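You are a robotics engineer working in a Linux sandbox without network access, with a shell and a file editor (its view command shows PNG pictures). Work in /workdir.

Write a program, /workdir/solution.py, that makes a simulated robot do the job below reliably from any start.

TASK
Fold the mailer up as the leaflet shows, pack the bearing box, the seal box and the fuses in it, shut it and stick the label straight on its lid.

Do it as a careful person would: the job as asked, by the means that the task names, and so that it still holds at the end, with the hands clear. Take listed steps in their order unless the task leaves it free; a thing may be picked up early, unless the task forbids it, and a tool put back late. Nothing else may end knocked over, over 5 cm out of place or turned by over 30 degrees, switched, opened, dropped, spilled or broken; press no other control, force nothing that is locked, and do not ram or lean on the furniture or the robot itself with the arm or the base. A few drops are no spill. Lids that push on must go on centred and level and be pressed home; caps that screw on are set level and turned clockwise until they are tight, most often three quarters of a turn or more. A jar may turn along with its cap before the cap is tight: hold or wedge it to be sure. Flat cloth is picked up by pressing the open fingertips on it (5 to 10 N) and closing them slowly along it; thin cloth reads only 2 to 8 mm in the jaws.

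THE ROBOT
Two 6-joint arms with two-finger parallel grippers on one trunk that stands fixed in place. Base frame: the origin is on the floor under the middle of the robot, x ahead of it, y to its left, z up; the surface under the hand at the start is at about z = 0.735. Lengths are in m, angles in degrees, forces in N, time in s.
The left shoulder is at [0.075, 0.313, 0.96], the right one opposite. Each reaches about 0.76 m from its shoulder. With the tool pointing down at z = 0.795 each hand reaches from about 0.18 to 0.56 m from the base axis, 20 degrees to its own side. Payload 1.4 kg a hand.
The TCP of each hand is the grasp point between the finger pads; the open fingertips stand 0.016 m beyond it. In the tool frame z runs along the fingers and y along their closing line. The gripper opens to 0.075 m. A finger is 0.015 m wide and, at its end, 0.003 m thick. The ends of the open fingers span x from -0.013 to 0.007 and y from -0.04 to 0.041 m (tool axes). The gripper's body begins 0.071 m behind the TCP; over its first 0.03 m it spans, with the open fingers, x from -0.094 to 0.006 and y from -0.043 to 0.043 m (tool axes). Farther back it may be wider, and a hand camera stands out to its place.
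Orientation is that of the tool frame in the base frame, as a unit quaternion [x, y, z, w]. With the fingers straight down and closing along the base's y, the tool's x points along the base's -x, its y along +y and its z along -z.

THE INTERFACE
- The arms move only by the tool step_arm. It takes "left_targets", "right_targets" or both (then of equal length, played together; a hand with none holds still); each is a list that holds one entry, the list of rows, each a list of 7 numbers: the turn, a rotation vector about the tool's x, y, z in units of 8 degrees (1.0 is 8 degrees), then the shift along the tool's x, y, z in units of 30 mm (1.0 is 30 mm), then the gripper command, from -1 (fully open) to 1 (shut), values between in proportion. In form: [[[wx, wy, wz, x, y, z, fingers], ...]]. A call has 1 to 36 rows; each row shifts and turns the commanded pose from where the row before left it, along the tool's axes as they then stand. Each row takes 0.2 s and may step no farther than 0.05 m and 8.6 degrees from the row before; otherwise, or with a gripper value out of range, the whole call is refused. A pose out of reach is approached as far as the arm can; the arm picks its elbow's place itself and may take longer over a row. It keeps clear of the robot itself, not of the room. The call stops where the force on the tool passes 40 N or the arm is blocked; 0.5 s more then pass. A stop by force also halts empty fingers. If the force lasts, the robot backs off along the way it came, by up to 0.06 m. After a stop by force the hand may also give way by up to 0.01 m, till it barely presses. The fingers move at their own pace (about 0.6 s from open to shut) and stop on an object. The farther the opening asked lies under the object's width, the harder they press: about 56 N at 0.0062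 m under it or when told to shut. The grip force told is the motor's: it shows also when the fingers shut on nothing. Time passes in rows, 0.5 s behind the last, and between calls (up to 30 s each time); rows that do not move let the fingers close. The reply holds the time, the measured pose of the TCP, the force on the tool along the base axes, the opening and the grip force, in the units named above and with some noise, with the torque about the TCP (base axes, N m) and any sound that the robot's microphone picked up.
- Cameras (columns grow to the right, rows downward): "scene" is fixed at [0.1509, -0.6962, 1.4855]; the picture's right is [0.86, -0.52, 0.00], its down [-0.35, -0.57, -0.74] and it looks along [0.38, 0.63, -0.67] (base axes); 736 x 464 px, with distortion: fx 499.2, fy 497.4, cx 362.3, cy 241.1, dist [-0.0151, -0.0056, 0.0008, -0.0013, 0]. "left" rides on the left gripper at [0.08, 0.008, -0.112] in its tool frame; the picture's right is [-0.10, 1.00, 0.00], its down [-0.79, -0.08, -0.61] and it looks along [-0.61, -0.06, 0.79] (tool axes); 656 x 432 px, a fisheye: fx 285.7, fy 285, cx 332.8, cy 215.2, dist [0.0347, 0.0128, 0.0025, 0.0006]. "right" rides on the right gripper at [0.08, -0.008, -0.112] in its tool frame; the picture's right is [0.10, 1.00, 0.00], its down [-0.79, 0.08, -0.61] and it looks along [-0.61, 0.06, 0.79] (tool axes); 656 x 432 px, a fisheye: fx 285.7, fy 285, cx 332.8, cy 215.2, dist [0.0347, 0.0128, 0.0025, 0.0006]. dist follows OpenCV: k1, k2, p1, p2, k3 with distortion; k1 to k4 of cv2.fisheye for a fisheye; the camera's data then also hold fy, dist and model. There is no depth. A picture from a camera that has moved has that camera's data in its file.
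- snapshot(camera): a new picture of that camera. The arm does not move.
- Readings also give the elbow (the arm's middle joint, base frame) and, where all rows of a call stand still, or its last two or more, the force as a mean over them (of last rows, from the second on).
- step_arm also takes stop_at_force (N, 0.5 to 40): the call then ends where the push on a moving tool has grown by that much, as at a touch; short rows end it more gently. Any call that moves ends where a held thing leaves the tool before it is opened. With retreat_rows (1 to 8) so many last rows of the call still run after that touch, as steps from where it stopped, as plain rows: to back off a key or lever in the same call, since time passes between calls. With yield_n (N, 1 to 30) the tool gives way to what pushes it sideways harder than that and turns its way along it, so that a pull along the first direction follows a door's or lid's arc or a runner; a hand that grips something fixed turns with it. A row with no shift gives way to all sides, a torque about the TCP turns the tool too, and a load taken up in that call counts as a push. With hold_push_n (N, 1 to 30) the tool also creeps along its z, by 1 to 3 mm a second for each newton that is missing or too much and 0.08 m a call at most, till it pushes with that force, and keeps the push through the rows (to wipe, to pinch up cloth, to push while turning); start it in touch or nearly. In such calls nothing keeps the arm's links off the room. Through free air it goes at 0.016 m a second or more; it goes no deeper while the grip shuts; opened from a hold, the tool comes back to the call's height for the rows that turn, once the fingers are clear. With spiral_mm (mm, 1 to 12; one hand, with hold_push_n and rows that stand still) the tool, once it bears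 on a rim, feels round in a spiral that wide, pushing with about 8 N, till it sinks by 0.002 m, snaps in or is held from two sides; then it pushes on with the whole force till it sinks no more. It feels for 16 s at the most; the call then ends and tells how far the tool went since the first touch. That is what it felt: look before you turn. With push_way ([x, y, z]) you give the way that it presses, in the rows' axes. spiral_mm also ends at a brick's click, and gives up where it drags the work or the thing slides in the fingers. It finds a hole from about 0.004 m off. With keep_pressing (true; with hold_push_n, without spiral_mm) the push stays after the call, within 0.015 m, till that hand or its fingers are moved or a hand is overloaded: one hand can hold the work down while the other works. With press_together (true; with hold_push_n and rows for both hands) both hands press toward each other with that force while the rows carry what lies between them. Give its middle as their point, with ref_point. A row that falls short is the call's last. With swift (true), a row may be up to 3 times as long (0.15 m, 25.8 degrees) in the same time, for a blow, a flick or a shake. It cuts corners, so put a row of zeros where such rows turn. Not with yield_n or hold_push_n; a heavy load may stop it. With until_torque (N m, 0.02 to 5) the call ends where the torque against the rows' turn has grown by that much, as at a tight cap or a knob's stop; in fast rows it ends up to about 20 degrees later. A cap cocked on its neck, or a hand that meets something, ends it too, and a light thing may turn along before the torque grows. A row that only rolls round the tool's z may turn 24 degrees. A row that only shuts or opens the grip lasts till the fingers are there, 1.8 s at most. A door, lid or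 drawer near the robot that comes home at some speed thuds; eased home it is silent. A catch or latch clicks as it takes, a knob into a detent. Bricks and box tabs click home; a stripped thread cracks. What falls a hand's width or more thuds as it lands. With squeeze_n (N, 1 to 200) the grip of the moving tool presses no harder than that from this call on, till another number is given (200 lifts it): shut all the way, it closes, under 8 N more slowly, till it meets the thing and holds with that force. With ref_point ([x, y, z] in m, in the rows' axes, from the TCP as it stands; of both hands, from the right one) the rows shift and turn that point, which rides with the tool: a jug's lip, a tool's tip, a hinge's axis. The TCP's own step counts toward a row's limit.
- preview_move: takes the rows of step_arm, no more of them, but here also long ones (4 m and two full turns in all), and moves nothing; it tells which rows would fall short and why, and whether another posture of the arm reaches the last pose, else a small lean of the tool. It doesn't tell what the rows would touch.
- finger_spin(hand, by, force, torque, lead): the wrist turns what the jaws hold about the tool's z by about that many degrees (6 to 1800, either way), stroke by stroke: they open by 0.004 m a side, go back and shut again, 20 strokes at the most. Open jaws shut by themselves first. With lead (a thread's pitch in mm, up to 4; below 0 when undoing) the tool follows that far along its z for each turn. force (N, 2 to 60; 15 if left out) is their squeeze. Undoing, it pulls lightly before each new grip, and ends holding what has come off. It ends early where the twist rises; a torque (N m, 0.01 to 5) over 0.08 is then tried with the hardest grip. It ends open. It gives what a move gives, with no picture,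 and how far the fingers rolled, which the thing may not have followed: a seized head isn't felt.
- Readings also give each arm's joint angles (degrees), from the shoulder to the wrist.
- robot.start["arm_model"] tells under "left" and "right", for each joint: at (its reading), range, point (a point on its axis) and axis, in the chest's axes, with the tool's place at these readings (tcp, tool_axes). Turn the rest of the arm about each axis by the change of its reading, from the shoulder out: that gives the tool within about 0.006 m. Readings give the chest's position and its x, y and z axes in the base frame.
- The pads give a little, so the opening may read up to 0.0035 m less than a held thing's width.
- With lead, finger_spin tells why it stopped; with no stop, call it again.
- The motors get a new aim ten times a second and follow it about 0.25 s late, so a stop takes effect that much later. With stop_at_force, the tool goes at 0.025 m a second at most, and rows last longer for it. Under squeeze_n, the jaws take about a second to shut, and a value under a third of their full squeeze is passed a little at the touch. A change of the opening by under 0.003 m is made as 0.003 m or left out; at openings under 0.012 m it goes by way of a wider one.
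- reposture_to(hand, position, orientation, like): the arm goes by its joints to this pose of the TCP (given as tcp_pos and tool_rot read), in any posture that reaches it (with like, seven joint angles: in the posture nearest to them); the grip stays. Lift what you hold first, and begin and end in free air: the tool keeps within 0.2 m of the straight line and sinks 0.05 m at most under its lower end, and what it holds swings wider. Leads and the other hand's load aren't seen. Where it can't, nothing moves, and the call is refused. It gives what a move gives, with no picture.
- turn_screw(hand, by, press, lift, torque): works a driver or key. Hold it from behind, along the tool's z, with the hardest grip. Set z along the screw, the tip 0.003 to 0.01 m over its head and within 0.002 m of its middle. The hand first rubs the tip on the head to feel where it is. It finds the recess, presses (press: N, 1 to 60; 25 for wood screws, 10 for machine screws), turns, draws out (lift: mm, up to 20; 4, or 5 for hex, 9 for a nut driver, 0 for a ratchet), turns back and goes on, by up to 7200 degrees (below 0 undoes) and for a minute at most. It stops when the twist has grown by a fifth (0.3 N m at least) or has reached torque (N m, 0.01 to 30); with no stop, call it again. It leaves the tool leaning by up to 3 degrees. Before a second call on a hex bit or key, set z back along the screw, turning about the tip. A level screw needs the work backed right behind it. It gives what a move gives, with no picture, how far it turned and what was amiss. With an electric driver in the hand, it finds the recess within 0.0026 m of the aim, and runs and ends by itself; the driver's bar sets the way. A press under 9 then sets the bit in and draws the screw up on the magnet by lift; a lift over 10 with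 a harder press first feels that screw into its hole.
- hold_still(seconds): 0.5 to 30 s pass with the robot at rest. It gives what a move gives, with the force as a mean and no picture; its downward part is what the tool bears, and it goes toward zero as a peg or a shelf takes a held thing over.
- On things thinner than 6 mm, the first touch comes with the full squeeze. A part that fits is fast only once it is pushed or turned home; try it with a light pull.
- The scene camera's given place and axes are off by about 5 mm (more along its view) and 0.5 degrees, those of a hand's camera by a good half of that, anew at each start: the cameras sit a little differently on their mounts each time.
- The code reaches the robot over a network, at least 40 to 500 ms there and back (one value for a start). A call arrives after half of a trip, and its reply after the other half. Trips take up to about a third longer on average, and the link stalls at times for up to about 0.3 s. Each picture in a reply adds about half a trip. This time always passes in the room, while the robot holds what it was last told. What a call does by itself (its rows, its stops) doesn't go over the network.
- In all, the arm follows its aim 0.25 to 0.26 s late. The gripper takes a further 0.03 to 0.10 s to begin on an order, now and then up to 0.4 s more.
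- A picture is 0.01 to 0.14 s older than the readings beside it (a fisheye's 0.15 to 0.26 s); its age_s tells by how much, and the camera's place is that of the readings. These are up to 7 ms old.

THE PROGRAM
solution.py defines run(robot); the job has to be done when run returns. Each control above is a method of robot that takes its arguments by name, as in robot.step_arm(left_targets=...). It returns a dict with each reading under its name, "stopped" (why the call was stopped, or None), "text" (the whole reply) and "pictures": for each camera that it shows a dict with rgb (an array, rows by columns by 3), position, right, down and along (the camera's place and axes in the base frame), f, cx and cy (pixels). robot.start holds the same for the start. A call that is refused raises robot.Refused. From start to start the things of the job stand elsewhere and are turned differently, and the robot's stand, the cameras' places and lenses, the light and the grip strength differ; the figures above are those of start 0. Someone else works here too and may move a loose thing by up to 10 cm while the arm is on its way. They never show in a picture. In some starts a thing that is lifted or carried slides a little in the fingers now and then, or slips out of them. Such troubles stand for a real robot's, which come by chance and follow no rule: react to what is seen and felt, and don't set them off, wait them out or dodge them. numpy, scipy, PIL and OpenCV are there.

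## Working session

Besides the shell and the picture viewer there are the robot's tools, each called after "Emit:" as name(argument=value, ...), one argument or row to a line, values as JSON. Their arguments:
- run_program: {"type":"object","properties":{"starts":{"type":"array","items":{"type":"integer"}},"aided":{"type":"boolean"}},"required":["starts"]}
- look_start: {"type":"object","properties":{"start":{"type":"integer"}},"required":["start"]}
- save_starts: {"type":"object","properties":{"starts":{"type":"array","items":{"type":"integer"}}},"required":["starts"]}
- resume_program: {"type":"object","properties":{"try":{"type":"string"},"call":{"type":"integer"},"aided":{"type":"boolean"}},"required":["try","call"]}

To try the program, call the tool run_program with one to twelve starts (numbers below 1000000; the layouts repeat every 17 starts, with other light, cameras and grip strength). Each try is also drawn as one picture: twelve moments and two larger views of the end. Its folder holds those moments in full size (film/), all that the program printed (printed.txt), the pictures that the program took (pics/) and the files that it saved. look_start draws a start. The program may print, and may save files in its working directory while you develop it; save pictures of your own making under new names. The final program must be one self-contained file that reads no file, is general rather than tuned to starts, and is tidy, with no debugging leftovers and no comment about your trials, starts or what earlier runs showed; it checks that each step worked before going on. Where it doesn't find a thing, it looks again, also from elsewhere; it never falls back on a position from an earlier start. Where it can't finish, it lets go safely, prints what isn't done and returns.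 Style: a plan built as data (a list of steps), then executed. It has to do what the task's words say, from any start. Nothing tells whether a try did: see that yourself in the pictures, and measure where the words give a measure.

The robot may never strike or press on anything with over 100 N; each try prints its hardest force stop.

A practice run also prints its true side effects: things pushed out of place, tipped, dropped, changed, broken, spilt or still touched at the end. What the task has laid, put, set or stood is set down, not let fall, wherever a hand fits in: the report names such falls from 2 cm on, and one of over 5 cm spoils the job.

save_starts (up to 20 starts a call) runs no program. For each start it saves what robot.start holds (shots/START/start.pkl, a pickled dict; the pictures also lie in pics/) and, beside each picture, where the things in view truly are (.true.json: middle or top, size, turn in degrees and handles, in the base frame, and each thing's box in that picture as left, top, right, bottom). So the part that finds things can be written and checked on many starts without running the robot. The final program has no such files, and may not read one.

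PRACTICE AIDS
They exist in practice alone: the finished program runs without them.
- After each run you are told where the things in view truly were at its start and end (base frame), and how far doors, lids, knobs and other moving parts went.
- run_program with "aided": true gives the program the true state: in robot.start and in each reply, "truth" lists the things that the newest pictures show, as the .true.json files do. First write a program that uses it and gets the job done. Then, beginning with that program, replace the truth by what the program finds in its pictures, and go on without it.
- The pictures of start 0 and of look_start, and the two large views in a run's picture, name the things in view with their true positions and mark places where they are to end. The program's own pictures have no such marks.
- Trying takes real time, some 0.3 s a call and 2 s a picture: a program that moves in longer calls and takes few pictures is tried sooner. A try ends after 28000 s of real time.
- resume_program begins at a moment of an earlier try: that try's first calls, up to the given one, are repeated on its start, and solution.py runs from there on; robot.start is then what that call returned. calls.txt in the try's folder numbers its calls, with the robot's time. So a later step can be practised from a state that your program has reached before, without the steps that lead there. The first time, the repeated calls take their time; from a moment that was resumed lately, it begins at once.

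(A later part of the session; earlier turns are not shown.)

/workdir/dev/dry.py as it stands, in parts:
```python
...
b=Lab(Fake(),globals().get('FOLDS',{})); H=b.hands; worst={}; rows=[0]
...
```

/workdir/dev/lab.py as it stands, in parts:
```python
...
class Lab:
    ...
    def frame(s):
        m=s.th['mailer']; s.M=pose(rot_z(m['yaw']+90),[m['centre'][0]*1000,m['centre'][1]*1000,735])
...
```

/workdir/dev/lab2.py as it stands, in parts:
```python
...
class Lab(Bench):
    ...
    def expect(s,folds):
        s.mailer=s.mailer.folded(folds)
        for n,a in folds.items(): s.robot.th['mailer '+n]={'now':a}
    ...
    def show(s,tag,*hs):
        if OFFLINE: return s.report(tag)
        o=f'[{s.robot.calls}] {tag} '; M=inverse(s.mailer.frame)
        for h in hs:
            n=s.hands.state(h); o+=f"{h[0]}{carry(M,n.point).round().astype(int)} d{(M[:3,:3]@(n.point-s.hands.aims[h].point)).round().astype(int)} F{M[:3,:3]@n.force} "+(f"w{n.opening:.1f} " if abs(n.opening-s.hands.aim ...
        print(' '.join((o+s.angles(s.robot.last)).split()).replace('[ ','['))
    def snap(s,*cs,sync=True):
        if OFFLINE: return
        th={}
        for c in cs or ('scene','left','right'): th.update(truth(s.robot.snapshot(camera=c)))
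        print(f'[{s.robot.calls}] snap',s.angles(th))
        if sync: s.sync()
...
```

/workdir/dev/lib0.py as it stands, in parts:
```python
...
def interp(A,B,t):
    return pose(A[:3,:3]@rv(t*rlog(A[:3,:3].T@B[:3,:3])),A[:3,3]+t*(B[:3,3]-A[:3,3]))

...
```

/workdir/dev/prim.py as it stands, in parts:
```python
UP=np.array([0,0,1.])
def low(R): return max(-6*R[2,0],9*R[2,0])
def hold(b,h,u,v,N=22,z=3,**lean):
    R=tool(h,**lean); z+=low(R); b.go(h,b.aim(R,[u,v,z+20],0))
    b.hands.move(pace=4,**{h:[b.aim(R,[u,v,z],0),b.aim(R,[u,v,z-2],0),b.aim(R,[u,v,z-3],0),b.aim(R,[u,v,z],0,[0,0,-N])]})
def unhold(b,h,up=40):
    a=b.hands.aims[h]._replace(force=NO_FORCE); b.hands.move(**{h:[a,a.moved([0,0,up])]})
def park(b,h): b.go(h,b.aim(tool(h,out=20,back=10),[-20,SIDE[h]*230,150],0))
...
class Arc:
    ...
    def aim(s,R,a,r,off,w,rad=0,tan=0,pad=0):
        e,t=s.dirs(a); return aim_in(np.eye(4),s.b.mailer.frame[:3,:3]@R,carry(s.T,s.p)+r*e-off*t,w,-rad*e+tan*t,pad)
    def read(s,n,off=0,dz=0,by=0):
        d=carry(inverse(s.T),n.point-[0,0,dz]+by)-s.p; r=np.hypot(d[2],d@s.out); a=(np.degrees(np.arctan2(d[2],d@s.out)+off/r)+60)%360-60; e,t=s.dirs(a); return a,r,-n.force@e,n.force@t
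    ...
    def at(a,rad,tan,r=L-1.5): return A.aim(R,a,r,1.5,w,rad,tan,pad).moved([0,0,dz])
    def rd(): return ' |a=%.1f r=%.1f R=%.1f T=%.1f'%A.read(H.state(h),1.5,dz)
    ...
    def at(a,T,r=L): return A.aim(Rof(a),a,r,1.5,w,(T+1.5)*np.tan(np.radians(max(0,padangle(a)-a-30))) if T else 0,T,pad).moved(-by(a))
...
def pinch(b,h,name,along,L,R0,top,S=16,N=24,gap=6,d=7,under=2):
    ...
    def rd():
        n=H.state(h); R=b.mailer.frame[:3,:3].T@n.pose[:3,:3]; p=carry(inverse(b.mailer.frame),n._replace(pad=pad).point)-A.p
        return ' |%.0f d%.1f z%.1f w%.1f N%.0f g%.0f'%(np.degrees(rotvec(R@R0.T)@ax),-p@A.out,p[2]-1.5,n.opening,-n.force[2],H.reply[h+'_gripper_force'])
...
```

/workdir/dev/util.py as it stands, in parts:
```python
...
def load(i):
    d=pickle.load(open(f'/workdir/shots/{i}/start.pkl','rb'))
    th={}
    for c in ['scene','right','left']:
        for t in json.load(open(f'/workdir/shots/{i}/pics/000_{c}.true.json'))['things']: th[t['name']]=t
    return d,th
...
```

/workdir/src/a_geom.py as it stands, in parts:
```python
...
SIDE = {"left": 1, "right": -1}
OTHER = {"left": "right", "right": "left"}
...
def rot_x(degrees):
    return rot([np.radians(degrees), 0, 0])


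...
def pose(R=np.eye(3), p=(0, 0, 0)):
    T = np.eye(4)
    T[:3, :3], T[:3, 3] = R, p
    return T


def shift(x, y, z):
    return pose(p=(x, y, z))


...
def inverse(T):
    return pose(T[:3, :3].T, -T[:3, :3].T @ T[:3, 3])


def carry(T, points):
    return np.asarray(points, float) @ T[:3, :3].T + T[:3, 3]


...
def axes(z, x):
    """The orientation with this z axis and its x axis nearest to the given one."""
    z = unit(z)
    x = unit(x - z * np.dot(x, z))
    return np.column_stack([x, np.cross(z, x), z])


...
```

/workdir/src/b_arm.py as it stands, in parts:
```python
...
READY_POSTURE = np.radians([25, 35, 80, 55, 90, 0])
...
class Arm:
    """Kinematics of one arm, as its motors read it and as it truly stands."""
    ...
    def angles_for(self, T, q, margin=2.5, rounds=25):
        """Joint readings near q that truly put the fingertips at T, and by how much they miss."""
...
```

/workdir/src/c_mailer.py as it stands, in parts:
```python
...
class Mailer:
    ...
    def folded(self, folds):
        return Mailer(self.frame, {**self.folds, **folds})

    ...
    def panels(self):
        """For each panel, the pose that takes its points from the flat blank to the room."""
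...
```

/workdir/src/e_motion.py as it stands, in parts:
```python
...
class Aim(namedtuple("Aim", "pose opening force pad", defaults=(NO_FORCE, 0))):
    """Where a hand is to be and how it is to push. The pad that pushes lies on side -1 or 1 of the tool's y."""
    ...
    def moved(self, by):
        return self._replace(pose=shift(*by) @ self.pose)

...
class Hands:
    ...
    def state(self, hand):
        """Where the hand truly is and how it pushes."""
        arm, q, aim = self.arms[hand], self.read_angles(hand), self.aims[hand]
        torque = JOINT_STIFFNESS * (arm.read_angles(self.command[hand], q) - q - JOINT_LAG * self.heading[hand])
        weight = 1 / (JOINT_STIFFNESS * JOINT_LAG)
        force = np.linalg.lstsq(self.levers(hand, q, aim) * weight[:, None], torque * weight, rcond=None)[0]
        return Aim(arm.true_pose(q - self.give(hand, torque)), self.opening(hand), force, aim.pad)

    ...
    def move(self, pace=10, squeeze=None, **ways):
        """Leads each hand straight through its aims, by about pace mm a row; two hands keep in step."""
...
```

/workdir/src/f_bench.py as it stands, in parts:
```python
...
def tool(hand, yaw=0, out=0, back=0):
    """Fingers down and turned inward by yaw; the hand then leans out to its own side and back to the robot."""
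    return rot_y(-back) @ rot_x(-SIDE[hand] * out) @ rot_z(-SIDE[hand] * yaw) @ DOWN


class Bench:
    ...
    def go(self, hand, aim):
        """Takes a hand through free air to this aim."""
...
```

```bash
cd /workdir && cat dev/lab2.py dev/prim.py dev/e9.py dev/e11.py mk.sh dev/dry.py dev/env.py dev/util.py
```

```text
import pickle, time
np.set_printoptions(precision=1,suppress=True,linewidth=200)
def truth(r): return {t['name']:t for t in r.get('truth',[])}
def E_(*v): v=np.array(v,float); return np.r_[np.radians(v[:9]),v[9:12],np.radians(v[12:15]),v[15:]]
CAL={0:dict(right=E_(-0.16,0.15,-0.03,-2.71,-1.73,2.36,-0.18,0.1,0.13,-0.25,0,0.88,-0.26,-0.84,0,-9.28,-5.64,0.0),left=E_(-0.67,0.18,-0.09,2.66,-0.89,0.82,-0.24,0.42,0.24,2,-1.79,-3.28,0.32,-0.73,0.01,9.74,0.68,-1.9))}
OFFLINE=False
def short(n): return ''.join(w[0] for w in n.split())
class Spy:
    """robot wrapper that logs"""
    def __init__(s,robot): s.robot=robot; s.start=robot.start; s.Refused=robot.Refused; s.log=[]; s.calls=0; s.th=truth(robot.start); s.last=dict(s.th); s.note={}
    def __getattr__(s,name):
        def call(**kw):
            r=getattr(s.robot,name)(**kw); s.calls+=1
            s.log.append(dict({k:v for k,v in r.items() if k!='pictures'},**({'snap':kw['camera']} if name=='snapshot' else {}),**s.note))
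            s.last=truth(r); s.th.update(s.last)
            if name!='snapshot':
                for l in r['text'].split('\n'):
                    if not l.startswith(('time','left_','right_','chest','left joints','right joints','left force','right force','stops so far')): print('   >>',l[:200])
            return r
        return call
class Lab(Bench):
    def __init__(s,robot,folds={}):
        super().__init__(Spy(robot))
        for h in HANDS: s.hands.arms[h].errors=CAL[0][h]; s.hands.take_readings(h)
        s.solids['feeder']=block(pose(rot_z(11),[451,-409,TABLE])@shift(-12,0,0),145,120,77)
        s.solids['items']=block(pose(rot_z(53),[562,324,TABLE]),80,240,38)
        s.solids['leaflet']=block(pose(rot_z(-5)@rot_y(25),[730,-120,TABLE])@shift(50,0,0),100,460,350)
        s.mailer=Mailer(np.eye(4),folds); s.sync()
    def true_mailer(s):
        th=s.robot.th; m=th['mailer']
        return Mailer(pose(rot_z(m['yaw']+90),[m['centre'][0]*1000,m['centre'][1]*1000,TABLE]),{**s.mailer.folds,**{n[7:]:t['now'] for n,t in th.items() if 'now' in t}})
    def sync(s,**k): s.mailer=s.true_mailer()
    def expect(s,folds):
        s.mailer=s.mailer.folded(folds)
        for n,a in folds.items(): s.robot.th['mailer '+n]={'now':a}
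    def angles(s,th):
        o=' '.join(short(n[7:])+f"={t['now']:.0f}" for n,t in sorted(th.items()) if 'now' in t and abs(t['now'])>0.5)
        if 'mailer' in th:
            m=th['mailer']; M=s.mailer.frame; d=carry(inverse(M),np.array(m['centre'])*1000); a=m['yaw']+90-np.degrees(np.arctan2(M[1,0],M[0,0]))
            if np.abs(d-[0,0,1.5]).max()>1.2 or abs(a)>0.6 or m['tilt']: o+=f" M{d.round().astype(int)} {a:.0f} t{m['tilt']}"
        return o
    def show(s,tag,*hs):
        if OFFLINE: return s.report(tag)
        o=f'[{s.robot.calls}] {tag} '; M=inverse(s.mailer.frame)
        for h in hs:
            n=s.hands.state(h); o+=f"{h[0]}{carry(M,n.point).round().astype(int)} d{(M[:3,:3]@(n.point-s.hands.aims[h].point)).round().astype(int)} F{M[:3,:3]@n.force} "+(f"w{n.opening:.1f} " if abs(n.opening-s.hands.aims[h].opening)>1 else '')
        print(' '.join((o+s.angles(s.robot.last)).split()).replace('[ ','['))
    def snap(s,*cs,sync=True):
        if OFFLINE: return
        th={}
        for c in cs or ('scene','left','right'): th.update(truth(s.robot.snapshot(camera=c)))
        print(f'[{s.robot.calls}] snap',s.angles(th))
        if sync: s.sync()
def run(robot):
    b=Lab(robot,globals().get('FOLDS',{}))
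    try: exp(b)
    except Trouble as e: print('TROUBLE',e); b.show('stop',*HANDS); b.snap()
    pickle.dump(b.robot.log,open('log.pkl','wb'))
UP=np.array([0,0,1.])
def low(R): return max(-6*R[2,0],9*R[2,0])
def hold(b,h,u,v,N=22,z=3,**lean):
    R=tool(h,**lean); z+=low(R); b.go(h,b.aim(R,[u,v,z+20],0))
    b.hands.move(pace=4,**{h:[b.aim(R,[u,v,z],0),b.aim(R,[u,v,z-2],0),b.aim(R,[u,v,z-3],0),b.aim(R,[u,v,z],0,[0,0,-N])]})
def unhold(b,h,up=40):
    a=b.hands.aims[h]._replace(force=NO_FORCE); b.hands.move(**{h:[a,a.moved([0,0,up])]})
def park(b,h): b.go(h,b.aim(tool(h,out=20,back=10),[-20,SIDE[h]*230,150],0))
def braced(b,h,way,pace=4,share=0.5):
    o=b.hands.aims[OTHER[h]]
    if o.force[2]>-5: return b.hands.move(pace=pace,**{h:way})
    b.hands.move(pace=pace,**{h:way,OTHER[h]:[o._replace(force=np.r_[-share*a.force[:2],o.force[2]]) for a in way]})
class Arc:
    def __init__(s,b,name,along):
        p,ax=crease_line(name); s.b=b; s.out=np.array([*PANELS[name].outward,0.]); s.p=p+along*np.abs(ax); s.T=b.mailer.panels[PANELS[name].parent]
    def dirs(s,a): return s.T[:3,:3]@(s.out*cosd(a)+UP*sind(a)),s.T[:3,:3]@(UP*cosd(a)-s.out*sind(a))
    def aim(s,R,a,r,off,w,rad=0,tan=0,pad=0):
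        e,t=s.dirs(a); return aim_in(np.eye(4),s.b.mailer.frame[:3,:3]@R,carry(s.T,s.p)+r*e-off*t,w,-rad*e+tan*t,pad)
    def read(s,n,off=0,dz=0,by=0):
        d=carry(inverse(s.T),n.point-[0,0,dz]+by)-s.p; r=np.hypot(d[2],d@s.out); a=(np.degrees(np.arctan2(d[2],d@s.out)+off/r)+60)%360-60; e,t=s.dirs(a); return a,r,-n.force@e,n.force@t
def prise(b,h,name,along,L,R,radial=7.5,top=35,T=4,w=45,holder=None):
    H=b.hands; A=Arc(b,name,along); pad=np.sign(R[:,1]@A.out); dz=low(R)
    def at(a,rad,tan,r=L-1.5): return A.aim(R,a,r,1.5,w,rad,tan,pad).moved([0,0,dz])
    def rd(): return ' |a=%.1f r=%.1f R=%.1f T=%.1f'%A.read(H.state(h),1.5,dz)
    b.go(h,at(0,0,0,L+5).moved([0,0,15]))
    if holder: hold(b,OTHER[h],**holder)
    H.move(pace=3,**{h:[at(0,0,0,L+5),at(0,0,0,L+5).moved([0,0,-2]),at(0,0,-4,L+5).moved([0,0,-2])]}); n=H.state(h)
    o='prise dz=%.1f'%(n.point[2]-TABLE-dz)+rd(); dz=n.point[2]-TABLE
    braced(b,h,[at(0,1,-3,L+5),at(0,3,-3,L),at(0,radial,-3),at(0,radial,-3)],2)
    for a in (0,15,top):
        if a: braced(b,h,[at(x,radial,T*min(x/25,1)) for x in range(0 if a==15 else 20,a+1,5)],2.5)
        o+=rd()
        if not OFFLINE and A.read(H.state(h))[1]<L-10: b.show(o); raise Trouble('slipped')
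    b.show(o)
    braced(b,h,[at(a-5,radial*0.7,T*0.6),at(a*0.5,3,0),at(a*0.4,0,0,L+10)],6)
def sweep(b,h,name,along,L,Rof,angles,T=2,most=20,depth=8,w=45):
    """pad behind the edge"""
    H=b.hands; A=Arc(b,name,along); o='sweep'; last=angles[0]; M=b.mailer.frame[:3,:3]; pad=np.sign((M@Rof(last))[:,1]@A.dirs(0)[0])
    def padangle(a): n=-pad*(M@Rof(a))[:,1]; e,t=A.dirs(0); return np.degrees(np.arctan2(-n@e,n@t))
    def by(a): return depth*A.dirs(max(a,padangle(a)))[0]-[0,0,low(Rof(a))]
    def at(a,T,r=L): return A.aim(Rof(a),a,r,1.5,w,(T+1.5)*np.tan(np.radians(max(0,padangle(a)-a-30))) if T else 0,T,pad).moved(-by(a))
    H.move(pace=5,**{h:[at(last,0,L+depth),at(last,0,L+1)]})
    for a in angles[1:]:
        braced(b,h,[at(x,T) for x in np.linspace(last,a,2+int(abs(a-last)/5))[(last!=angles[0]):]]); last=a
        m=A.read(H.state(h),1.5,by=by(a)); o+=f' |{a:.0f}:'+'%.0f r%.0f R%.0f T%.1f'%m+(' (%.0f)'%b.robot.last['mailer '+name]['now'] if 'mailer '+name in b.robot.last else ''); T=np.clip(m[3],1,most)
    b.show(o); return at,T
def pinch(b,h,name,along,L,R0,top,S=16,N=24,gap=6,d=7,under=2):
    H=b.hands; A=Arc(b,name,along); pad=-np.sign(R0[:,1]@A.out); ax=crease_line(name)[1]; w0=min(75,L+d+gap); L=L*cosd(b.mailer.folds[name])
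    def at(a,w,cmd,N,dd=2,z=0,k=1):
        R=rot(ax*np.radians(a-3.5))@R0; c=min(a/3,18)
        x=b.aim(R,A.p-dd*A.out+[0,0,1.5+low(R)+z],w,N*(A.out*sind(c)-UP*cosd(c)),pad)
        return x._replace(opening=cmd,pad=k*pad*w/cmd)
    def rd():
        n=H.state(h); R=b.mailer.frame[:3,:3].T@n.pose[:3,:3]; p=carry(inverse(b.mailer.frame),n._replace(pad=pad).point)-A.p
        return ' |%.0f d%.1f z%.1f w%.1f N%.0f g%.0f'%(np.degrees(rotvec(R@R0.T)@ax),-p@A.out,p[2]-1.5,n.opening,-n.force[2],H.reply[h+'_gripper_force'])
    b.go(h,at(0,w0,w0,0,d,z=35))
    H.move(pace=6,**{h:[at(0,w0,w0,0,d,6),at(0,w0,w0,0,d,3),at(0,w0,w0,0,d),at(0,w0,w0,0,d,-3),at(0,w0,w0,13,d,k=0.5)]}); o='pinch '+name
    c=L-under; H.move(squeeze=200,pace=2.5,**{h:[at(0,L+2,c,13,2,k=0.5)]*2}); o+=rd()
    H.move(**{h:[at(0,L+2,c,N,k=0.7)]}); o+=rd()
    H.move(pace=7,**{h:[at(x,L+2,c,N*np.interp(x,[25,60],[1,0.6])) for x in np.linspace(0,top,1+int(top/5.8+1))[1:]]}); o+=rd(); a=top
    H.wait(2); b.show(o+rd())
    H.move(pace=6,**{h:[at(a*0.75,L+2,c,N*0.6),at(a*0.5,L+2,c,N*0.3),at(a*0.5,L+8,L+8,0,3),at(a*0.5,L+8,L+8,0,3),at(a*0.3,70,70,0,6,45)]})
def ear(b,h,name,top=155,wait=3,tilt=0):
    H=b.hands; p,ax=crease_line(name); s=SIDE[h]; k=np.sign(PANELS[name].corners[0][0]); wall=PANELS[name].parent
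    G=pose(axes([-k,0,0],np.array([0,s*k,0.]))@rot_y(tilt),[k*(56.5+34),s*(89.85+30),1.5])
    def P(a): return b.mailer.folded({name:a}).panels[name]@G
    def at(a,w,up=0): return Aim(pose(P(max(a,a1))[:3,:3],P(a)[:3,3])@shift(0,0,-up),w)
    a1=32 if k<0 else 10
    a0=b.mailer.folds[name]; b.go(h,at(a0,50,35)); H.move(pace=5,squeeze=20,**{h:[at(a0,50),at(a1,14),at(a1,0),at(a1,0),at(a1,0)]}); a0=a1; b.show('ear gripped',h)
    H.move(pace=7,**{h:[at(a,0) for a in np.linspace(a0,top,1+int((top-a0)/5.8+1))[1:]]}); b.show('ear',h); H.wait(wait); rest=0.63*(top-10)
    H.move(pace=7,**{h:[at(a,0) for a in np.linspace(top,rest,13)[1:]]+[at(rest,20)]*3+[at(rest,20,40)]}); b.expect({name:rest})
def roll(b,h,U=-15):
    H=b.hands; s=SIDE[h]
    def at(v,z,out,w,fv,fz,pad=-1): return b.aim(tool(h,out=out,back=27),[U,s*v,z],w,[0,s*fv,fz],s*pad)
    b.go(h,at(228,30,35,0,0,0)); H.move(pace=5,**{h:at(222,6,35,0,0,0)})
    H.move(pace=5,**{h:[at(*row) for row in ((206,6,35,0,-2,0),(192,35,35,0,-2,1),(165,65,30,0,-2,0),(128,85,20,0,-1.5,-1),(88,100,10,30,-1,0))]})
    for row in ((55,90,0,60,-1.5,-1.5),(42,62,0,70,0,-3),(48,40,0,70,1.5,-3),(62,26,0,60,2.5,-2),(74,20,0,40,3,-1),(80,18,0,26,1,0),(90,18,0,0,0,0,0),(90,18,0,0,0,0,0),(90,18,0,0,0,0,0)):
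        H.move(pace=4,squeeze=200,**{h:at(*row)}); b.show(str(row[:2])+' g%.0f'%H.reply[h+'_gripper_force'],h)
    b.snap(h,sync=False); H.grip(h,40); b.show('open',h); H.move(**{h:at(90,110,0,40,0,0,0)}); b.snap()
def front(b):
    H=b.hands; h='right'; o='left'; W='front wall'; V=-45
    pinch(b,h,W,V,58.2,tool(h,yaw=90),44); b.expect({W:20}); b.snap(h)
    Rof=lambda a:tool(h,yaw=90,out=np.interp(a,[30,90],[15,30]),back=np.interp(a,[40,100],[12,0]))
    H.move(**{h:b.aim(Rof(20),[-120,V,40],40,pad=np.sign(-Rof(0)[0,1]))})
    hold(b,o,u=12,v=40,out=25,back=-5,N=24)
    at,T=sweep(b,h,W,V,58.2,Rof,[20,35,60,90,120,140,155,155],T=5,w=40)
    b.snap('scene',sync=False); H.wait(4); b.show('waited',h,o)
    braced(b,h,[at(140,T*.7),at(120,T*.4),at(100,0),at(80,0),at(80,0).moved([0,0,30])],8); b.expect({W:92}); unhold(b,o); b.snap()
def back(b):
    H=b.hands; h='right'; o='left'; W='back wall'; s=SIDE[h]
    park(b,o)
    for k in range(3):
        if b.mailer.folds[W]<24: pinch(b,h,W,s*103,56,tool(h,yaw=90),50,S=18); b.expect({W:25}); b.snap(h,'scene')
    R=tool(o,yaw=90,out=25); p=np.array([0,-s*188,3+low(R)]); b.go(o,b.aim(R,p+20*UP,70)); H.move(pace=4,**{o:[b.aim(R,p,70),b.aim(R,p-3*UP,70),b.aim(R,p,70,[0,0,-24])]})
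    A=Arc(b,W,s*131)
    def at(a,T,off=1.5):
        R=tool(h,yaw=np.interp(a,[25,90,150],[-50,0,45]),out=np.interp(a,[25,90,150],[58,55,45]),back=5); x=A.aim(R,a,128,off,0,0,T)
        return x._replace(pose=x.pose@shift(-6,0,20)).moved(A.dirs(a)[1]*min(0,-20*x.pose[:3,2]@A.dirs(a)[1]))
    a0=b.mailer.folds[W]; b.go(h,at(a0,0,8).moved(-35*at(a0,0).pose[:3,2])); H.move(pace=6,**{h:at(a0,0,8)}); T=2; last=a0; out='back'
    for a in (45,65,90,115,135,150,150):
        braced(b,h,[at(x,T) for x in np.linspace(last,a,5)[1:]],7); last=a; n=H.state(h); d=n.point-H.aims[h].point; e,t=A.dirs(a)
        T=np.clip(n.force@t,1,6); out+=f' |{a}: t{d@t:.0f} r{d@e:.0f} v{d[1]:.0f} T{n.force@t:.1f} '+b.angles(b.robot.last)
    b.show(out,o); b.snap('scene',sync=False); H.wait(4)
    braced(b,h,[at(140,T*.8),at(130,T*.6),at(120,T*.4),at(110,T*.2),at(100,0),at(90,0),at(78,0),at(78,0).moved([0,s*40,20])],10); b.expect({W:90}); unhold(b,o); b.snap()
def exp(b):
    front(b); back(b); b.hands.wait(30); b.snap(); b.show('end')
FOLDS={'front wall':75,'left front ear':-12,'right front ear':-12}
def exp(b):
    H=b.hands; h='left'; o='right'; park(b,o)
    pinch(b,h,'left wall top',0,63.8,tool(h),44); b.expect({'left wall top':20}); b.snap(h)
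    hold(b,o,u=10,v=-80,out=25,back=0,N=15); b.expect({'front wall':87})
    ear(b,h,'left front ear',156,0.5); unhold(b,o); b.snap(h,'scene'); hold(b,o,u=10,v=-80,out=25,back=0,N=15)
    roll(b,h)
cd /workdir; cat src/*.py dev/lab2.py dev/prim.py dev/$1.py > solution.py
# dry run of an experiment: reach and clearances.  usage: dry.py eN [x y psi]
exec(open('/workdir/dev/env.py').read()); exec(open('/workdir/dev/lab2.py').read()); exec(open('/workdir/dev/prim.py').read()); OFFLINE=True
exec(open(f'/workdir/dev/{sys.argv[1]}.py').read())
class Fake:
    Refused=Exception
    def __init__(s):
        s.start,th=load(0)
        P=[float(x) for x in sys.argv[2:5]] or globals().get('AT')
        if P: th['mailer'].update(centre=[P[0]/1000,P[1]/1000,.736],yaw=P[2]-90)
        s.start['truth']=[th['mailer']]
b=Lab(Fake(),globals().get('FOLDS',{})); H=b.hands; worst={}; rows=[0]
def play(tracks,**o):
    n=max(map(len,tracks.values())); rows[0]+=n+4
    for i in range(n):
        for h,t in tracks.items(): H.row(h,*t[min(i,len(t)-1)])
        O=b.obstacles(); B={h:b.balls(h) for h in HANDS}
        def note(k,g): worst[k]=min(worst.get(k,1e9),g)
        note('arms',ball_gap(B['left'],B['right'])-15)
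        C={h:arm_balls(H.arms[h],H.led.get(h,H.angles[h]),H.aims[h].opening) for h in HANDS}
        note('cmd',min(ball_gap(C['left'],C['right']),ball_gap(C['left'],B['right']),ball_gap(B['left'],C['right']))-15)
        for h in HANDS:
            note(h[0]+':cmdbody',O.gaps(C[h])[1:3].min())
            a=H.arms[h]; q=H.angles[h]; far=B[h][np.linalg.norm(B[h][:,:3]-B[h][0,:3],axis=1).clip(None,np.linalg.norm(B[h][:,:3]-B[h][len(FINGER_BALLS),:3],axis=1))>25]
            for k,g in zip(O.names,O.gaps(far)): note(h[0]+':'+(short(k) if k in PANELS else k),g)
            lo=a.limits[:,0].copy(); lo[2]=np.radians(18); m=np.degrees(np.minimum(q-lo,a.limits[:,1]-q)); note(f'{h[0]}:J{m.argmin()+1}',m.min())
H.play=play; H.state=lambda h:H.aims[h]; H.wait=lambda t:None; H.opening=lambda h:H.aims[h].opening
def report(tag): print(tag,' '.join(f'{k}={g:.0f}' for k,g in worst.items() if g<10)); worst.clear()
b.report=report
try: exp(b)
except Trouble as e:
    import traceback; print('TROUBLE',e,[f.lineno for f in traceback.extract_tb(e.__traceback__)]); report('end')
print('time',rows[0]/5)
import sys,pickle,glob,json
sys.path.insert(0,'/workdir/dev')
from util import load,loadpic,runpics
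for f in sorted(glob.glob('/workdir/src/*.py')): exec(compile(open(f).read(),f,'exec'))
np.set_printoptions(precision=2,suppress=True,linewidth=180)
def truth(r): return {t['name']:t for t in r.get('truth',[])}
def readpose(l,h): return pose(Rotation.from_quat(l[h+'_tool_rot']).as_matrix(),1000*np.array(l[h+'_tcp_pos']))@TIP
import json,pickle,numpy as np,cv2
def load(i):
    d=pickle.load(open(f'/workdir/shots/{i}/start.pkl','rb'))
    th={}
    for c in ['scene','right','left']:
        for t in json.load(open(f'/workdir/shots/{i}/pics/000_{c}.true.json'))['things']: th[t['name']]=t
    return d,th
def loadpic(path):
    p=json.load(open(path[:-4]+'.json'))
    for k in ('position','right','down','along','dist'): p[k]=np.array(p[k],float)
    p['rgb']=cv2.imread(path)[:,:,::-1].copy()
    return p
def project(p,P):
    R=np.array([p['right'],p['down'],p['along']])
    c=(np.asarray(P)-p['position'])@R.T
    d=p['dist']
    if p['model']=='fisheye':
        r=np.hypot(c[...,0],c[...,1]); t=np.arctan2(r,c[...,2]); t2=t*t
        s=t*(1+t2*(d[0]+t2*(d[1]+t2*(d[2]+t2*d[3]))))/np.maximum(r,1e-9)
        x,y=c[...,0]*s,c[...,1]*s
    else:
        x,y=c[...,0]/c[...,2],c[...,1]/c[...,2]; r2=x*x+y*y
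        k=1+r2*(d[0]+r2*(d[1]+r2*d[4]))
        x,y=x*k+2*d[2]*x*y+d[3]*(r2+2*x*x),y*k+d[2]*(r2+2*y*y)+2*d[3]*x*y
    return np.stack([p['f']*x+p['cx'],p['fy']*y+p['cy']],-1)
def rect(p,c,psi,z,ur,vr,res):
    u=np.arange(ur[1],ur[0],-res); v=np.arange(vr[1],vr[0],-res)
    U,V=np.meshgrid(u,v,indexing='ij'); cs,sn=np.cos(psi),np.sin(psi)
    P=np.stack([c[0]+cs*U-sn*V,c[1]+sn*U+cs*V,np.full_like(U,z)],-1)
    m=project(p,P).astype(np.float32)
    return cv2.remap(p['rgb'],m[...,0],m[...,1],cv2.INTER_CUBIC)
import glob
from scipy.spatial.transform import Rotation as Rot
def runpics(run):
    L=pickle.load(open(f'/workdir/runs/{run}/log.pkl','rb'))
    files=[f for f in sorted(glob.glob(f'/workdir/runs/{run}/pics/*.png'),key=lambda f:int(f.split('/')[-1].split('_')[0])) if not f.split('/')[-1].startswith('000')]
    k=0; out=[]; last=None; prev=None
    for l in L:
        if 'snap' in l: out.append((l['snap'],files[k],last,prev,l)); k+=1
        else: prev=last; last=l
    return out
```

View /workdir/start0/pics/000_scene.png

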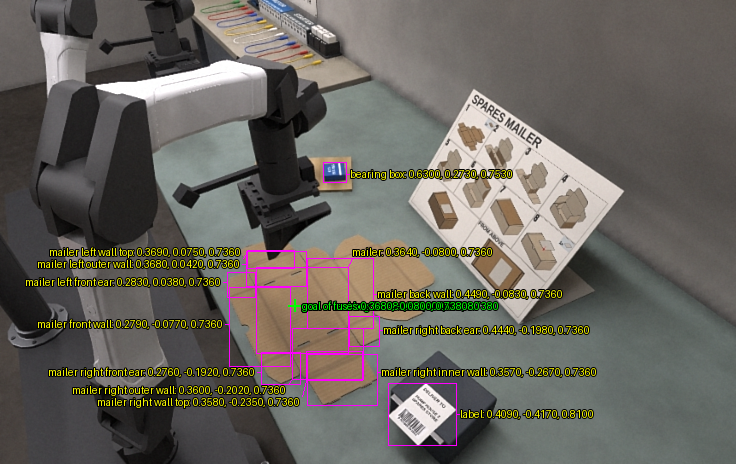

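View /workdir/tmp/leaf.png

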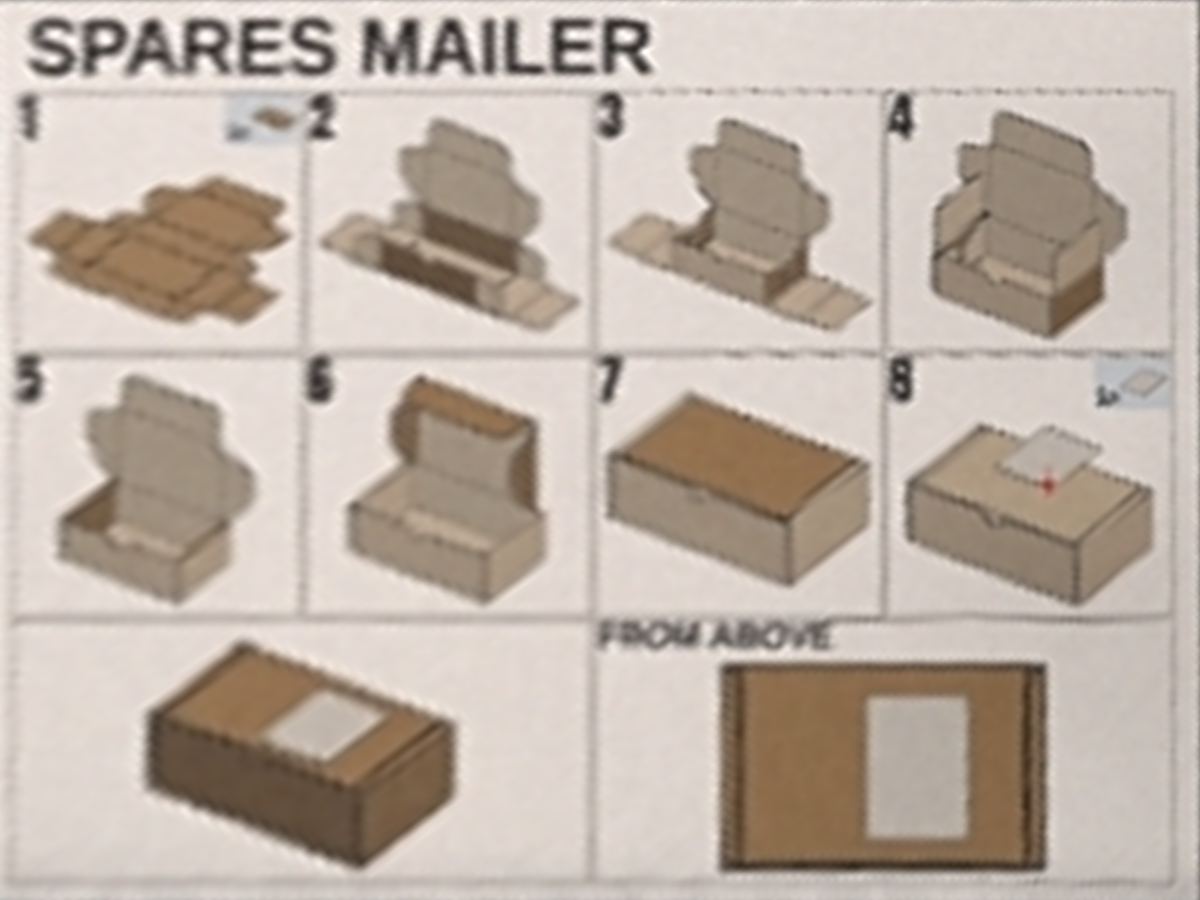

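```bash
cd /workdir && python3 - <<'E'
s=open('dev/prim.py').read()
s=s.replace("""at(0,w0,w0,13,d,k=0.5)]}); o='pinch '+name
    c=L-under; H.move(squeeze=200,pace=2.5,**{h:[at(0,L+2,c,13,2,k=0.5)]*2}); o+=rd()
    H.move(**{h:[at(0,L+2,c,N,k=0.7)]}); o+=rd()
""","""at(0,w0,w0,10,d,k=0.5)]}); o='pinch '+name
    H.move(squeeze=4,**{h:[at(0,L+d,L-5,10,d,k=0.5)]*3}); o+=rd(); c=L-11
    H.move(**{h:[at(0,L+d,L-5,N,d,k=0.7)]}); H.move(squeeze=S,**{h:[at(0,L+2,c,N,k=0.7)]*2}); o+=rd()
""")
open('dev/prim.py','w').write(s)
E
sh mk.sh e11; python3 dev/dry.py e11; ls runs | tail -5; cat runs/032*/printed.txt | head -20
```

```text
pinch left wall top |-4 d1.0 z-0.4 w58.8 N10 g0 |-4 d-4.5 z-0.4 w52.8 N24 g0 |41 d-2.9 z4.2 w52.8 N18 g0 |41 d-2.9 z4.2 w52.8 N18 g0 l:J4=4
ear gripped l:lfe=9
ear l:fw=7
(55, 90) g0 l:fw=9 l:liw=4
(42, 62) g0 
(48, 40) g0 
(62, 26) g0 
(74, 20) g0 
(80, 18) g0 l:lfe=8
(90, 18) g0 l:lfe=-2
(90, 18) g0 l:lfe=-2
(90, 18) g0 l:lfe=-2
open l:lfe=5
time 84.2
028_start0
029_start0
030_start0
031_start0
032_start0
[7] pinch left wall top |-2 d-1.7 z-0.3 w63.0 N12 g7 |-2 d-1.5 z-1.2 w63.0 N22 g7 |41 d-0.7 z0.1 w61.2 N17 g0 |41 d-0.7 z0.3 w60.8 N17 g0 fw=75 lfe=-12 liw=-1 lwt=5 rfe=-12 M[0 2 2] 0 t0
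[9] snap fw=75 lfe=-12 liw=-1 lwt=5 rfe=-12
[13] ear gripped l[-43 115 38] d[0 -1 2] F[0.2 -0.2 -1. ] w2.5 fw=87 lfe=31 liw=-1 lwt=5 rfe=-12 M[0 0 2] -1 t0
[14] ear l[-46 62 38] d[1 0 2] F[0.1 -0.2 -1.7] w2.5 fw=87 lfe=155 lwt=5 rfe=-12 M[0 0 1] -1 t0
[19] snap fw=86 lfe=84 lwt=5 rfe=-12 M[0 0 2] -1 t0
[25] (55, 90) g0 l[-19 47 91] d[-4 -8 1] F[-0.2 0.1 0. ] fw=86 lfe=84 lwt=6 rfe=-12
[26] (42, 62) g0 l[-24 49 53] d[-9 7 -9] F[-0. 0.1 -1. ] w68.8 fw=86 lfe=84 liw=27 lwt=6 rfe=-12
[27] (48, 40) g0 l[-25 67 27] d[-10 19 -13] F[0.4 -0.3 -2.3] w68.8 fw=86 lfe=84 liw=27 lwt=6 rfe=-12
[28] (62, 26) g0 l[-25 87 14] d[-10 25 -12] F[-0. 0.2 -0.5] w58.7 fw=86 lfe=84 liw=27 lwt=6 rfe=-12
[29] (74, 20) g0 l[-22 97 12] d[-7 23 -8] F[0.6 -0. -2.2] fw=86 lfe=69 liw=27 lwt=6 rfe=-12
[30] (80, 18) g0 l[-13 89 17] d[2 9 -1] F[-0.1 -0.4 -0.8] fw=85 lfe=66 liw=27 lwt=6 rfe=-12
[31] (90, 18) g56 l[-14 89 20] d[1 -1 2] F[0.4 -0.5 -2. ] w2.2 fw=84 lfe=90 liw=27 lwt=6 rfe=-12
[32] (90, 18) g56 l[-13 89 20] d[2 -1 2] F[0.4 -0.5 -2. ] w2.2 fw=84 lfe=90 liw=27 lwt=6 rfe=-12
[33] (90, 18) g56 l[-13 89 20] d[2 -1 2] F[0.4 -0.5 -2. ] w2.2 fw=84 lfe=90 liw=27 lwt=6 rfe=-12
[34] snap fw=84 lfe=90 liw=27 lwt=6 rfe=-12
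[35] open l[-15 87 20] d[0 -3 2] F[0.8 -0.4 -2.7] fw=84 lfe=84 liw=27 lwt=6 rfe=-12
[39] snap fw=84 lfe=84 lwt=6 rfe=-12
```

Emit:
resume_program(
  try="026_start0",
  call=23,
  aided=true,
)

```text
start 0: the program ran to its end; ended at 148 s after 40 calls; force stops 0; side effects: pk mailer is still touched; picture: runs/033_start0/film.png
truly, at the start (base frame, m): mailer middle [0.364, -0.08, 0.736], turned -92.0 degrees; bearing box middle [0.63, 0.273, 0.753], turned 65.0 degrees; mailer inside top [0.368, -0.08, 0.738], turned -92.0 degrees; seal box middle [0.562, 0.324, 0.758], turned 54.0 degrees; fuses middle [0.493, 0.375, 0.755], turned 64.0 degrees; label middle [0.409, -0.417, 0.81], turned -79.0 degrees; mailer front wall middle [0.279, -0.077, 0.736], turned to 0.0 degrees (shut 90.0, open 0.0); mailer right front ear middle [0.276, -0.192, 0.736], turned to -0.0 degrees (shut 90.0, open 0.0); mailer right outer wall middle [0.36, -0.202, 0.736], turned to -0.0 degrees (shut 90.0, open 0.0); mailer right wall top middle [0.358, -0.235, 0.736], turned to 0.0 degrees (shut 90.0, open 0.0); mailer back wall middle [0.449, -0.083, 0.736], turned to -0.0 degrees (shut 90.0, open 0.0); mailer right inner wall middle [0.357, -0.267, 0.736], turned to 0.0 degrees (shut 90.0, open 0.0); mailer right back ear middle [0.444, -0.198, 0.736], turned to 0.0 degrees (shut 90.0, open 0.0); mailer left front ear middle [0.283, 0.038, 0.736], turned to -0.0 degrees (shut 90.0, open 0.0); mailer left outer wall middle [0.368, 0.042, 0.736], turned to -0.0 degrees (shut 90.0, open 0.0); mailer left wall top middle [0.369, 0.075, 0.736], turned to 0.0 degrees (shut 90.0, open 0.0)
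truly, at the end (base frame, m): mailer middle [0.367, -0.084, 0.736], turned -93.0 degrees; bearing box middle [0.63, 0.273, 0.753], turned 65.0 degrees; mailer inside top [0.371, -0.084, 0.738], turned -93.0 degrees; seal box middle [0.562, 0.324, 0.758], turned 54.0 degrees; fuses middle [0.493, 0.375, 0.755], turned 64.0 degrees; label middle [0.409, -0.417, 0.81], turned -79.0 degrees; mailer right outer wall middle [0.36, -0.206, 0.737], turned to 0.2 degrees (shut 90.0, open 0.0); mailer left inner wall middle [0.373, 0.02, 0.799], turned to 78.8 degrees (shut 90.0, open 0.0); mailer right wall top middle [0.358, -0.238, 0.737], turned to -0.0 degrees (shut 90.0, open 0.0); mailer right front ear middle [0.296, -0.194, 0.764], turned to -12.4 degrees (shut 90.0, open 0.0); mailer right back ear middle [0.444, -0.203, 0.737], turned to 0.2 degrees (shut 90.0, open 0.0); mailer left wall top middle [0.374, 0.046, 0.786], turned to 27.6 degrees (shut 90.0, open 0.0); mailer left front ear middle [0.338, 0.01, 0.766], turned to 84.2 degrees (shut 90.0, open 0.0); mailer right inner wall middle [0.356, -0.27, 0.737], turned to -0.0 degrees (shut 90.0, open 0.0); mailer left outer wall middle [0.373, 0.027, 0.759], turned to 51.8 degrees (shut 90.0, open 0.0); mailer front wall middle [0.308, -0.08, 0.765], turned to 85.6 degrees (shut 90.0, open 0.0)
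truly, parts that move: mailer front wall turns from 90 (shut) to 0 (open) degrees: 0 at the start, 0 to 87 on the way, 85.6 at the end; mailer right front ear turns from 90 (shut) to 0 (open) degrees: -0 at the start, -12.5 to -0 on the way, -12.4 at the end; mailer right outer wall turns from 90 (shut) to 0 (open) degrees: -0 at the start, -0 to 0.2 on the way, 0.2 at the end; mailer right wall top turns from 90 (shut) to 0 (open) degrees: 0 at the start, 0 to 0 on the way, -0 at the end; mailer back wall turns from 90 (shut) to 0 (open) degrees: -0 at the start, -0 to -0 on the way, 0 at the end; mailer right inner wall turns from 90 (shut) to 0 (open) degrees: 0 at the start, 0 to 0 on the way, -0 at the end; mailer right back ear turns from 90 (shut) to 0 (open) degrees: 0 at the start, 0 to 0.2 on the way, 0.2 at the end; mailer left front ear turns from 90 (shut) to 0 (open) degrees: -0 at the start, -12.5 to 155.3 on the way, 84.2 at the end
[8] pinch left wall top |-2 d0.2 z-0.3 w63.7 N9 g4 |-2 d-0.9 z-1.4 w63.0 N23 g12 |41 d-5.4 z1.1 w54.4 N15 g3 |41 d-7.5 z1.4 w51.8 N15 g4 fw=75 lfe=-12 liw=43 lwt=1 rfe=-12
[10] snap fw=75 lfe=-12 liw=19 rfe=-12 M[ 0 -4  2] 0 t0
[14] ear gripped l[-43 115 38] d[-1 0 2] F[0.3 -0.5 -1.7] w2.5 fw=87 lfe=32 liw=19 rfe=-12
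[15] ear l[-46 62 37] d[0 0 1] F[0.1 -0.1 -0.7] w2.5 fw=87 lfe=155 rfe=-12
[20] snap fw=86 lfe=84 rfe=-12
[26] (55, 90) g0 l[-14 49 94] d[1 -6 4] F[0.2 -1.2 -2.5] fw=85 lfe=90 liw=52 low=90 lwt=11 rfe=-12
[27] (42, 62) g0 l[-15 42 60] d[0 0 -2] F[-0.3 -0.1 -3. ] fw=85 lfe=90 liw=90 low=90 lwt=13 rfe=-12
[28] (48, 40) g1 l[-16 55 36] d[-1 7 -4] F[-0.1 0.6 -3.1] fw=85 lfe=89 liw=124 low=86 lwt=11 rfe=-12
[29] (62, 26) g1 l[-16 67 25] d[-1 5 -1] F[0.3 1.7 -2.8] fw=85 lfe=90 liw=139 low=90 lwt=12 rfe=-12
[30] (74, 20) g1 l[-14 70 25] d[1 -4 5] F[1.3 2.4 -4.1] fw=85 lfe=90 liw=139 low=90 lwt=14 rfe=-12 M[1 2 1] -1 t0
[31] (80, 18) g7 l[-13 72 26] d[2 -8 8] F[1.4 0.8 -3.7] w24.8 fw=86 lfe=90 liw=138 low=90 lwt=17 rfe=-12 M[2 2 1] -1 t0
[32] (90, 18) g50 l[-13 93 25] d[2 3 7] F[1.8 -1.7 -5.3] w8.3 fw=86 lfe=90 liw=125 low=91 lwt=54 rfe=-12 M[2 2 1] -1 t0
[33] (90, 18) g49 l[-13 93 25] d[2 3 7] F[1.8 -1.7 -5.3] w8.3 fw=86 lfe=90 liw=124 low=91 lwt=55 rfe=-12 M[2 2 1] -1 t0
[34] (90, 18) g49 l[-13 93 25] d[2 3 7] F[1.8 -1.7 -5.3] w8.3 fw=86 lfe=90 liw=124 low=91 lwt=55 rfe=-12 M[2 2 1] -1 t0
[35] snap fw=86 lfe=90 liw=124 low=91 lwt=55 rfe=-12 M[2 2 1] -1 t0
[36] open l[-11 84 25] d[4 -6 7] F[1.1 -0.5 -3.9] fw=86 lfe=89 liw=112 low=88 lwt=38 rfe=-12 M[2 2 1] -1 t0
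[40] snap fw=86 lfe=84 liw=79 low=52 lwt=28 rfe=-12 M[2 2 1] -1 t0
```

```bash
cd /workdir
cat >> dev/prim.py <<'E'
def push_round(b,h,name,along,r,Rof,top,T,a0=20):
    H=b.hands; A=Arc(b,name,along)
    def at(a,T): return A.aim(Rof(a),a,r,3,0,0,T)
    first=A.aim(Rof(0),0,r+28,0,0).moved([0,0,3+low(Rof(0))]); b.go(h,first.moved([0,0,15]))
    H.move(pace=5,**{h:[first,A.aim(Rof(0),0,r+2,0,0).moved([0,0,3+low(Rof(0))])]+[at(a,T*min(1,(a-a0)/25)) for a in np.linspace(a0,top,14)]+[at(top,T)]})
    b.show('round %.0f r%.0f R%.1f T%.1f'%A.read(H.state(h),3),h); rest=0.63*(top-10)
    H.move(pace=7,**{h:[at(a,T*max(0,a-rest)/(top-rest)) for a in np.linspace(top,rest-20,8)]+[at(rest-20,0).moved([0,0,40])]}); b.expect({name:rest})
def back_ear(b,h):
    name=h+' back ear'; o=OTHER[h]; park(b,o)
    pinch(b,h,name,81,52.75,tool(h),42,S=9,N=16,gap=8,d=9); b.expect({name:20})
    hold(b,o,u=15,v=-SIDE[h]*70,out=25,N=12)
    push_round(b,h,name,83,38,lambda a:tool(h,out=np.interp(a,[30,130],[35,15])),156,1.7); unhold(b,o); b.snap(h)
def ear_grip(b,h,lean):
    """pose in the flat back ear's frame; lean = back lean of the hand with the wall upright"""
    up=b.mailer.folded({'back wall':90,h+' back ear':90})
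    return inverse(up.panels[h+' back ear'])@b.mailer.frame@pose(tool(h,back=lean),[34,SIDE[h]*89.85,30])
def raise_back(b,h,top,lean,M=230,share=0.5,keep=0):
    H=b.hands; W='back wall'; a0=b.mailer.folds[W]; G=ear_grip(b,h,lean+90-top); F=b.mailer.frame
    def at(a,w,m=0,N=0,up=0):
        T=b.mailer.folded({W:a,h+' back ear':90}).panels[h+' back ear']@G; d=carry(inverse(F),T[:3,3])-[56.5,0,1.5]; d[1]=0
        return Aim(T@shift(0,0,-up),w,F[:3,:3]@(share*m*np.array([-d[2],0,d[0]])/(d@d)-N*UP))
    b.go(h,at(a0,40,up=50)); H.move(pace=5,squeeze=200,**{h:[at(a0,40),at(a0,0),at(a0,0),at(a0,0)]}); b.show('gripped',h)
    H.move(pace=4,**{h:[at(a,0,M*min(1,(a-a0)/(25 if a0>5 else 5)),2) for a in np.linspace(a0,top,16)[1:]]+[at(top,0,M,keep)]}); b.show('raised',h)
    if keep: return b.expect({W:top})
    rest=0.63*(top-10); H.move(pace=5,**{h:[at(rest,0),at(rest,30),at(rest,30,up=50)]}); b.expect({W:rest})
def front_ear(b,h,top=157,tip=42):
    H=b.hands; name=h+' front ear'; s=SIDE[h]; o=OTHER[h]
    hold(b,o,u=-5,v=-s*65,out=25,back=10,N=13); b.expect({'front wall':88})
    G=pose(axes([1,0,0],np.array([0,-s,0.])),[-(56.5+30),s*(89.85+30),1.5])
    def P(a): return b.mailer.folded({name:a}).panels[name]@G
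    def at(a,w,up=0): return Aim(pose(P(max(a,32))[:3,:3],P(a)[:3,3])@shift(0,0,-up),w)
    a0=b.mailer.folds[name]; b.go(h,at(a0,50,40)); H.move(pace=5,squeeze=200,**{h:[at(a0,50),at(32,14),at(32,0),at(32,0),at(32,0)]})
    H.move(pace=7,**{h:[at(a,0) for a in np.linspace(32,top,23)[1:]]}); b.show('ear',h)
    H.move(pace=7,**{h:[at(a,0) for a in np.linspace(top,90,13)[1:]]}); b.expect({name:90}); unhold(b,o); b.go(o,b.aim(tool(o,out=20,back=10),[-20,-s*290,170],0))
    F=b.mailer.frame@shift(0,s*93.3,0)
    def tipped(a): return Aim(F@shift(0,0,min(a/5,2))@pose(rot_x(-s*a))@inverse(F)@P(90),0,-UP*min(a/20,1))
    H.move(pace=5,**{h:[tipped(a) for a in np.linspace(0,tip,10)]}); b.show('tipped',h); b.snap('scene',sync=False)
    H.move(pace=5,**{h:[tipped(a) for a in np.linspace(tip,0,10)]+[at(90,20)]*3+[at(90,20,45)]}); b.expect({h+' outer wall':18}); b.snap(h)
E
cat > dev/e12.py <<'E'
FOLDS={'front wall':75,'left front ear':-12,'right front ear':-12}
def exp(b):
    back_ear(b,'right'); back_ear(b,'left')
    hold(b,'right',u=5,v=-65,out=25,back=10,N=16); raise_back(b,'left',62,58); unhold(b,'right'); b.snap('left','scene')
    front_ear(b,'left'); front_ear(b,'right')
E
sh mk.sh e12; python3 dev/dry.py e12
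```

```text
pinch right back ear |-4 d2.0 z-0.4 w47.8 N10 g0 |-4 d-4.5 z-0.4 w41.8 N16 g0 |38 d-3.1 z4.0 w41.8 N13 g0 |38 d-3.1 z4.0 w41.8 N13 g0 r:J4=2
round 156 r38 R0.0 T1.7 r:feeder=6 r:rbe=4 r:J4=10
TROUBLE the left hand cannot reach its aim [29, 3, 89, 60, 121]
end 
time 55.2
```

```bash
cd /workdir && sed -i 's/pinch(b,h,name,81,52.75,tool(h),42/pinch(b,h,name,84,52.75,tool(h,back=12),42/' dev/prim.py && sh mk.sh e12; python3 dev/dry.py e12
```

```text
pinch right back ear |-4 d2.0 z0.8 w47.8 N10 g0 |-4 d-4.5 z0.8 w41.8 N16 g0 |38 d-3.1 z5.0 w41.8 N13 g0 |38 d-3.1 z5.0 w41.8 N13 g0 
round 156 r38 R0.0 T1.7 r:feeder=6 r:rbe=4
TROUBLE the left hand cannot reach its aim [29, 3, 89, 60, 121]
end 
time 54.8
```

```bash
cd /workdir && cat > dev/t.py <<'E'
exec(open('/workdir/dev/env.py').read())
s,_=load(0); a=Arm(s,'left'); print(np.degrees(a.limits))
for x in (400,450):
  for y in (0,50,100,170):
    o=f'{x} {y}: '
    for back in (0,10,20,30):
        best=None
        for out in range(0,-70,-2):
            q,m=a.angles_for(pose(rot_x(-out)@tool('left',back=back),[x,y,750]),READY_POSTURE*[-1,1,1,1,1,1])
            if m<1: best=out
            elif best is not None: break
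        o+=f'{best} '
    print(o,np.degrees(q).round())
E
python3 dev/t.py
```

```text
[[-148.  173.]
 [ -88.  118.]
 [   2.  175.]
 [ -88.   88.]
 [   2.  178.]
 [-118.  118.]]
400 0: -14 -24 -32 -42  [ 56.  90.  20.  86. 138.  52.]
400 50: -24 -34 -44 -52  [ 54.  83.  37.  86. 144.  53.]
400 100: -34 -44 -54 -62  [ 52.  82.  48.  86. 151.  55.]
400 170: -46 -56 -66 -68  [ 46.  71.  75.  69. 156.  48.]
450 0: 0 -14 -24 -34  [ 50.  86.  20.  80. 135.  43.]
450 50: -12 -26 -36 -48  [ 49.  91.  20.  86. 144.  43.]
450 100: -24 -36 -48 -60  [ 47.  89.  31.  86. 152.  45.]
450 170: -38 -52 -62 -68  [ 42.  75.  64.  67. 159.  38.]
```

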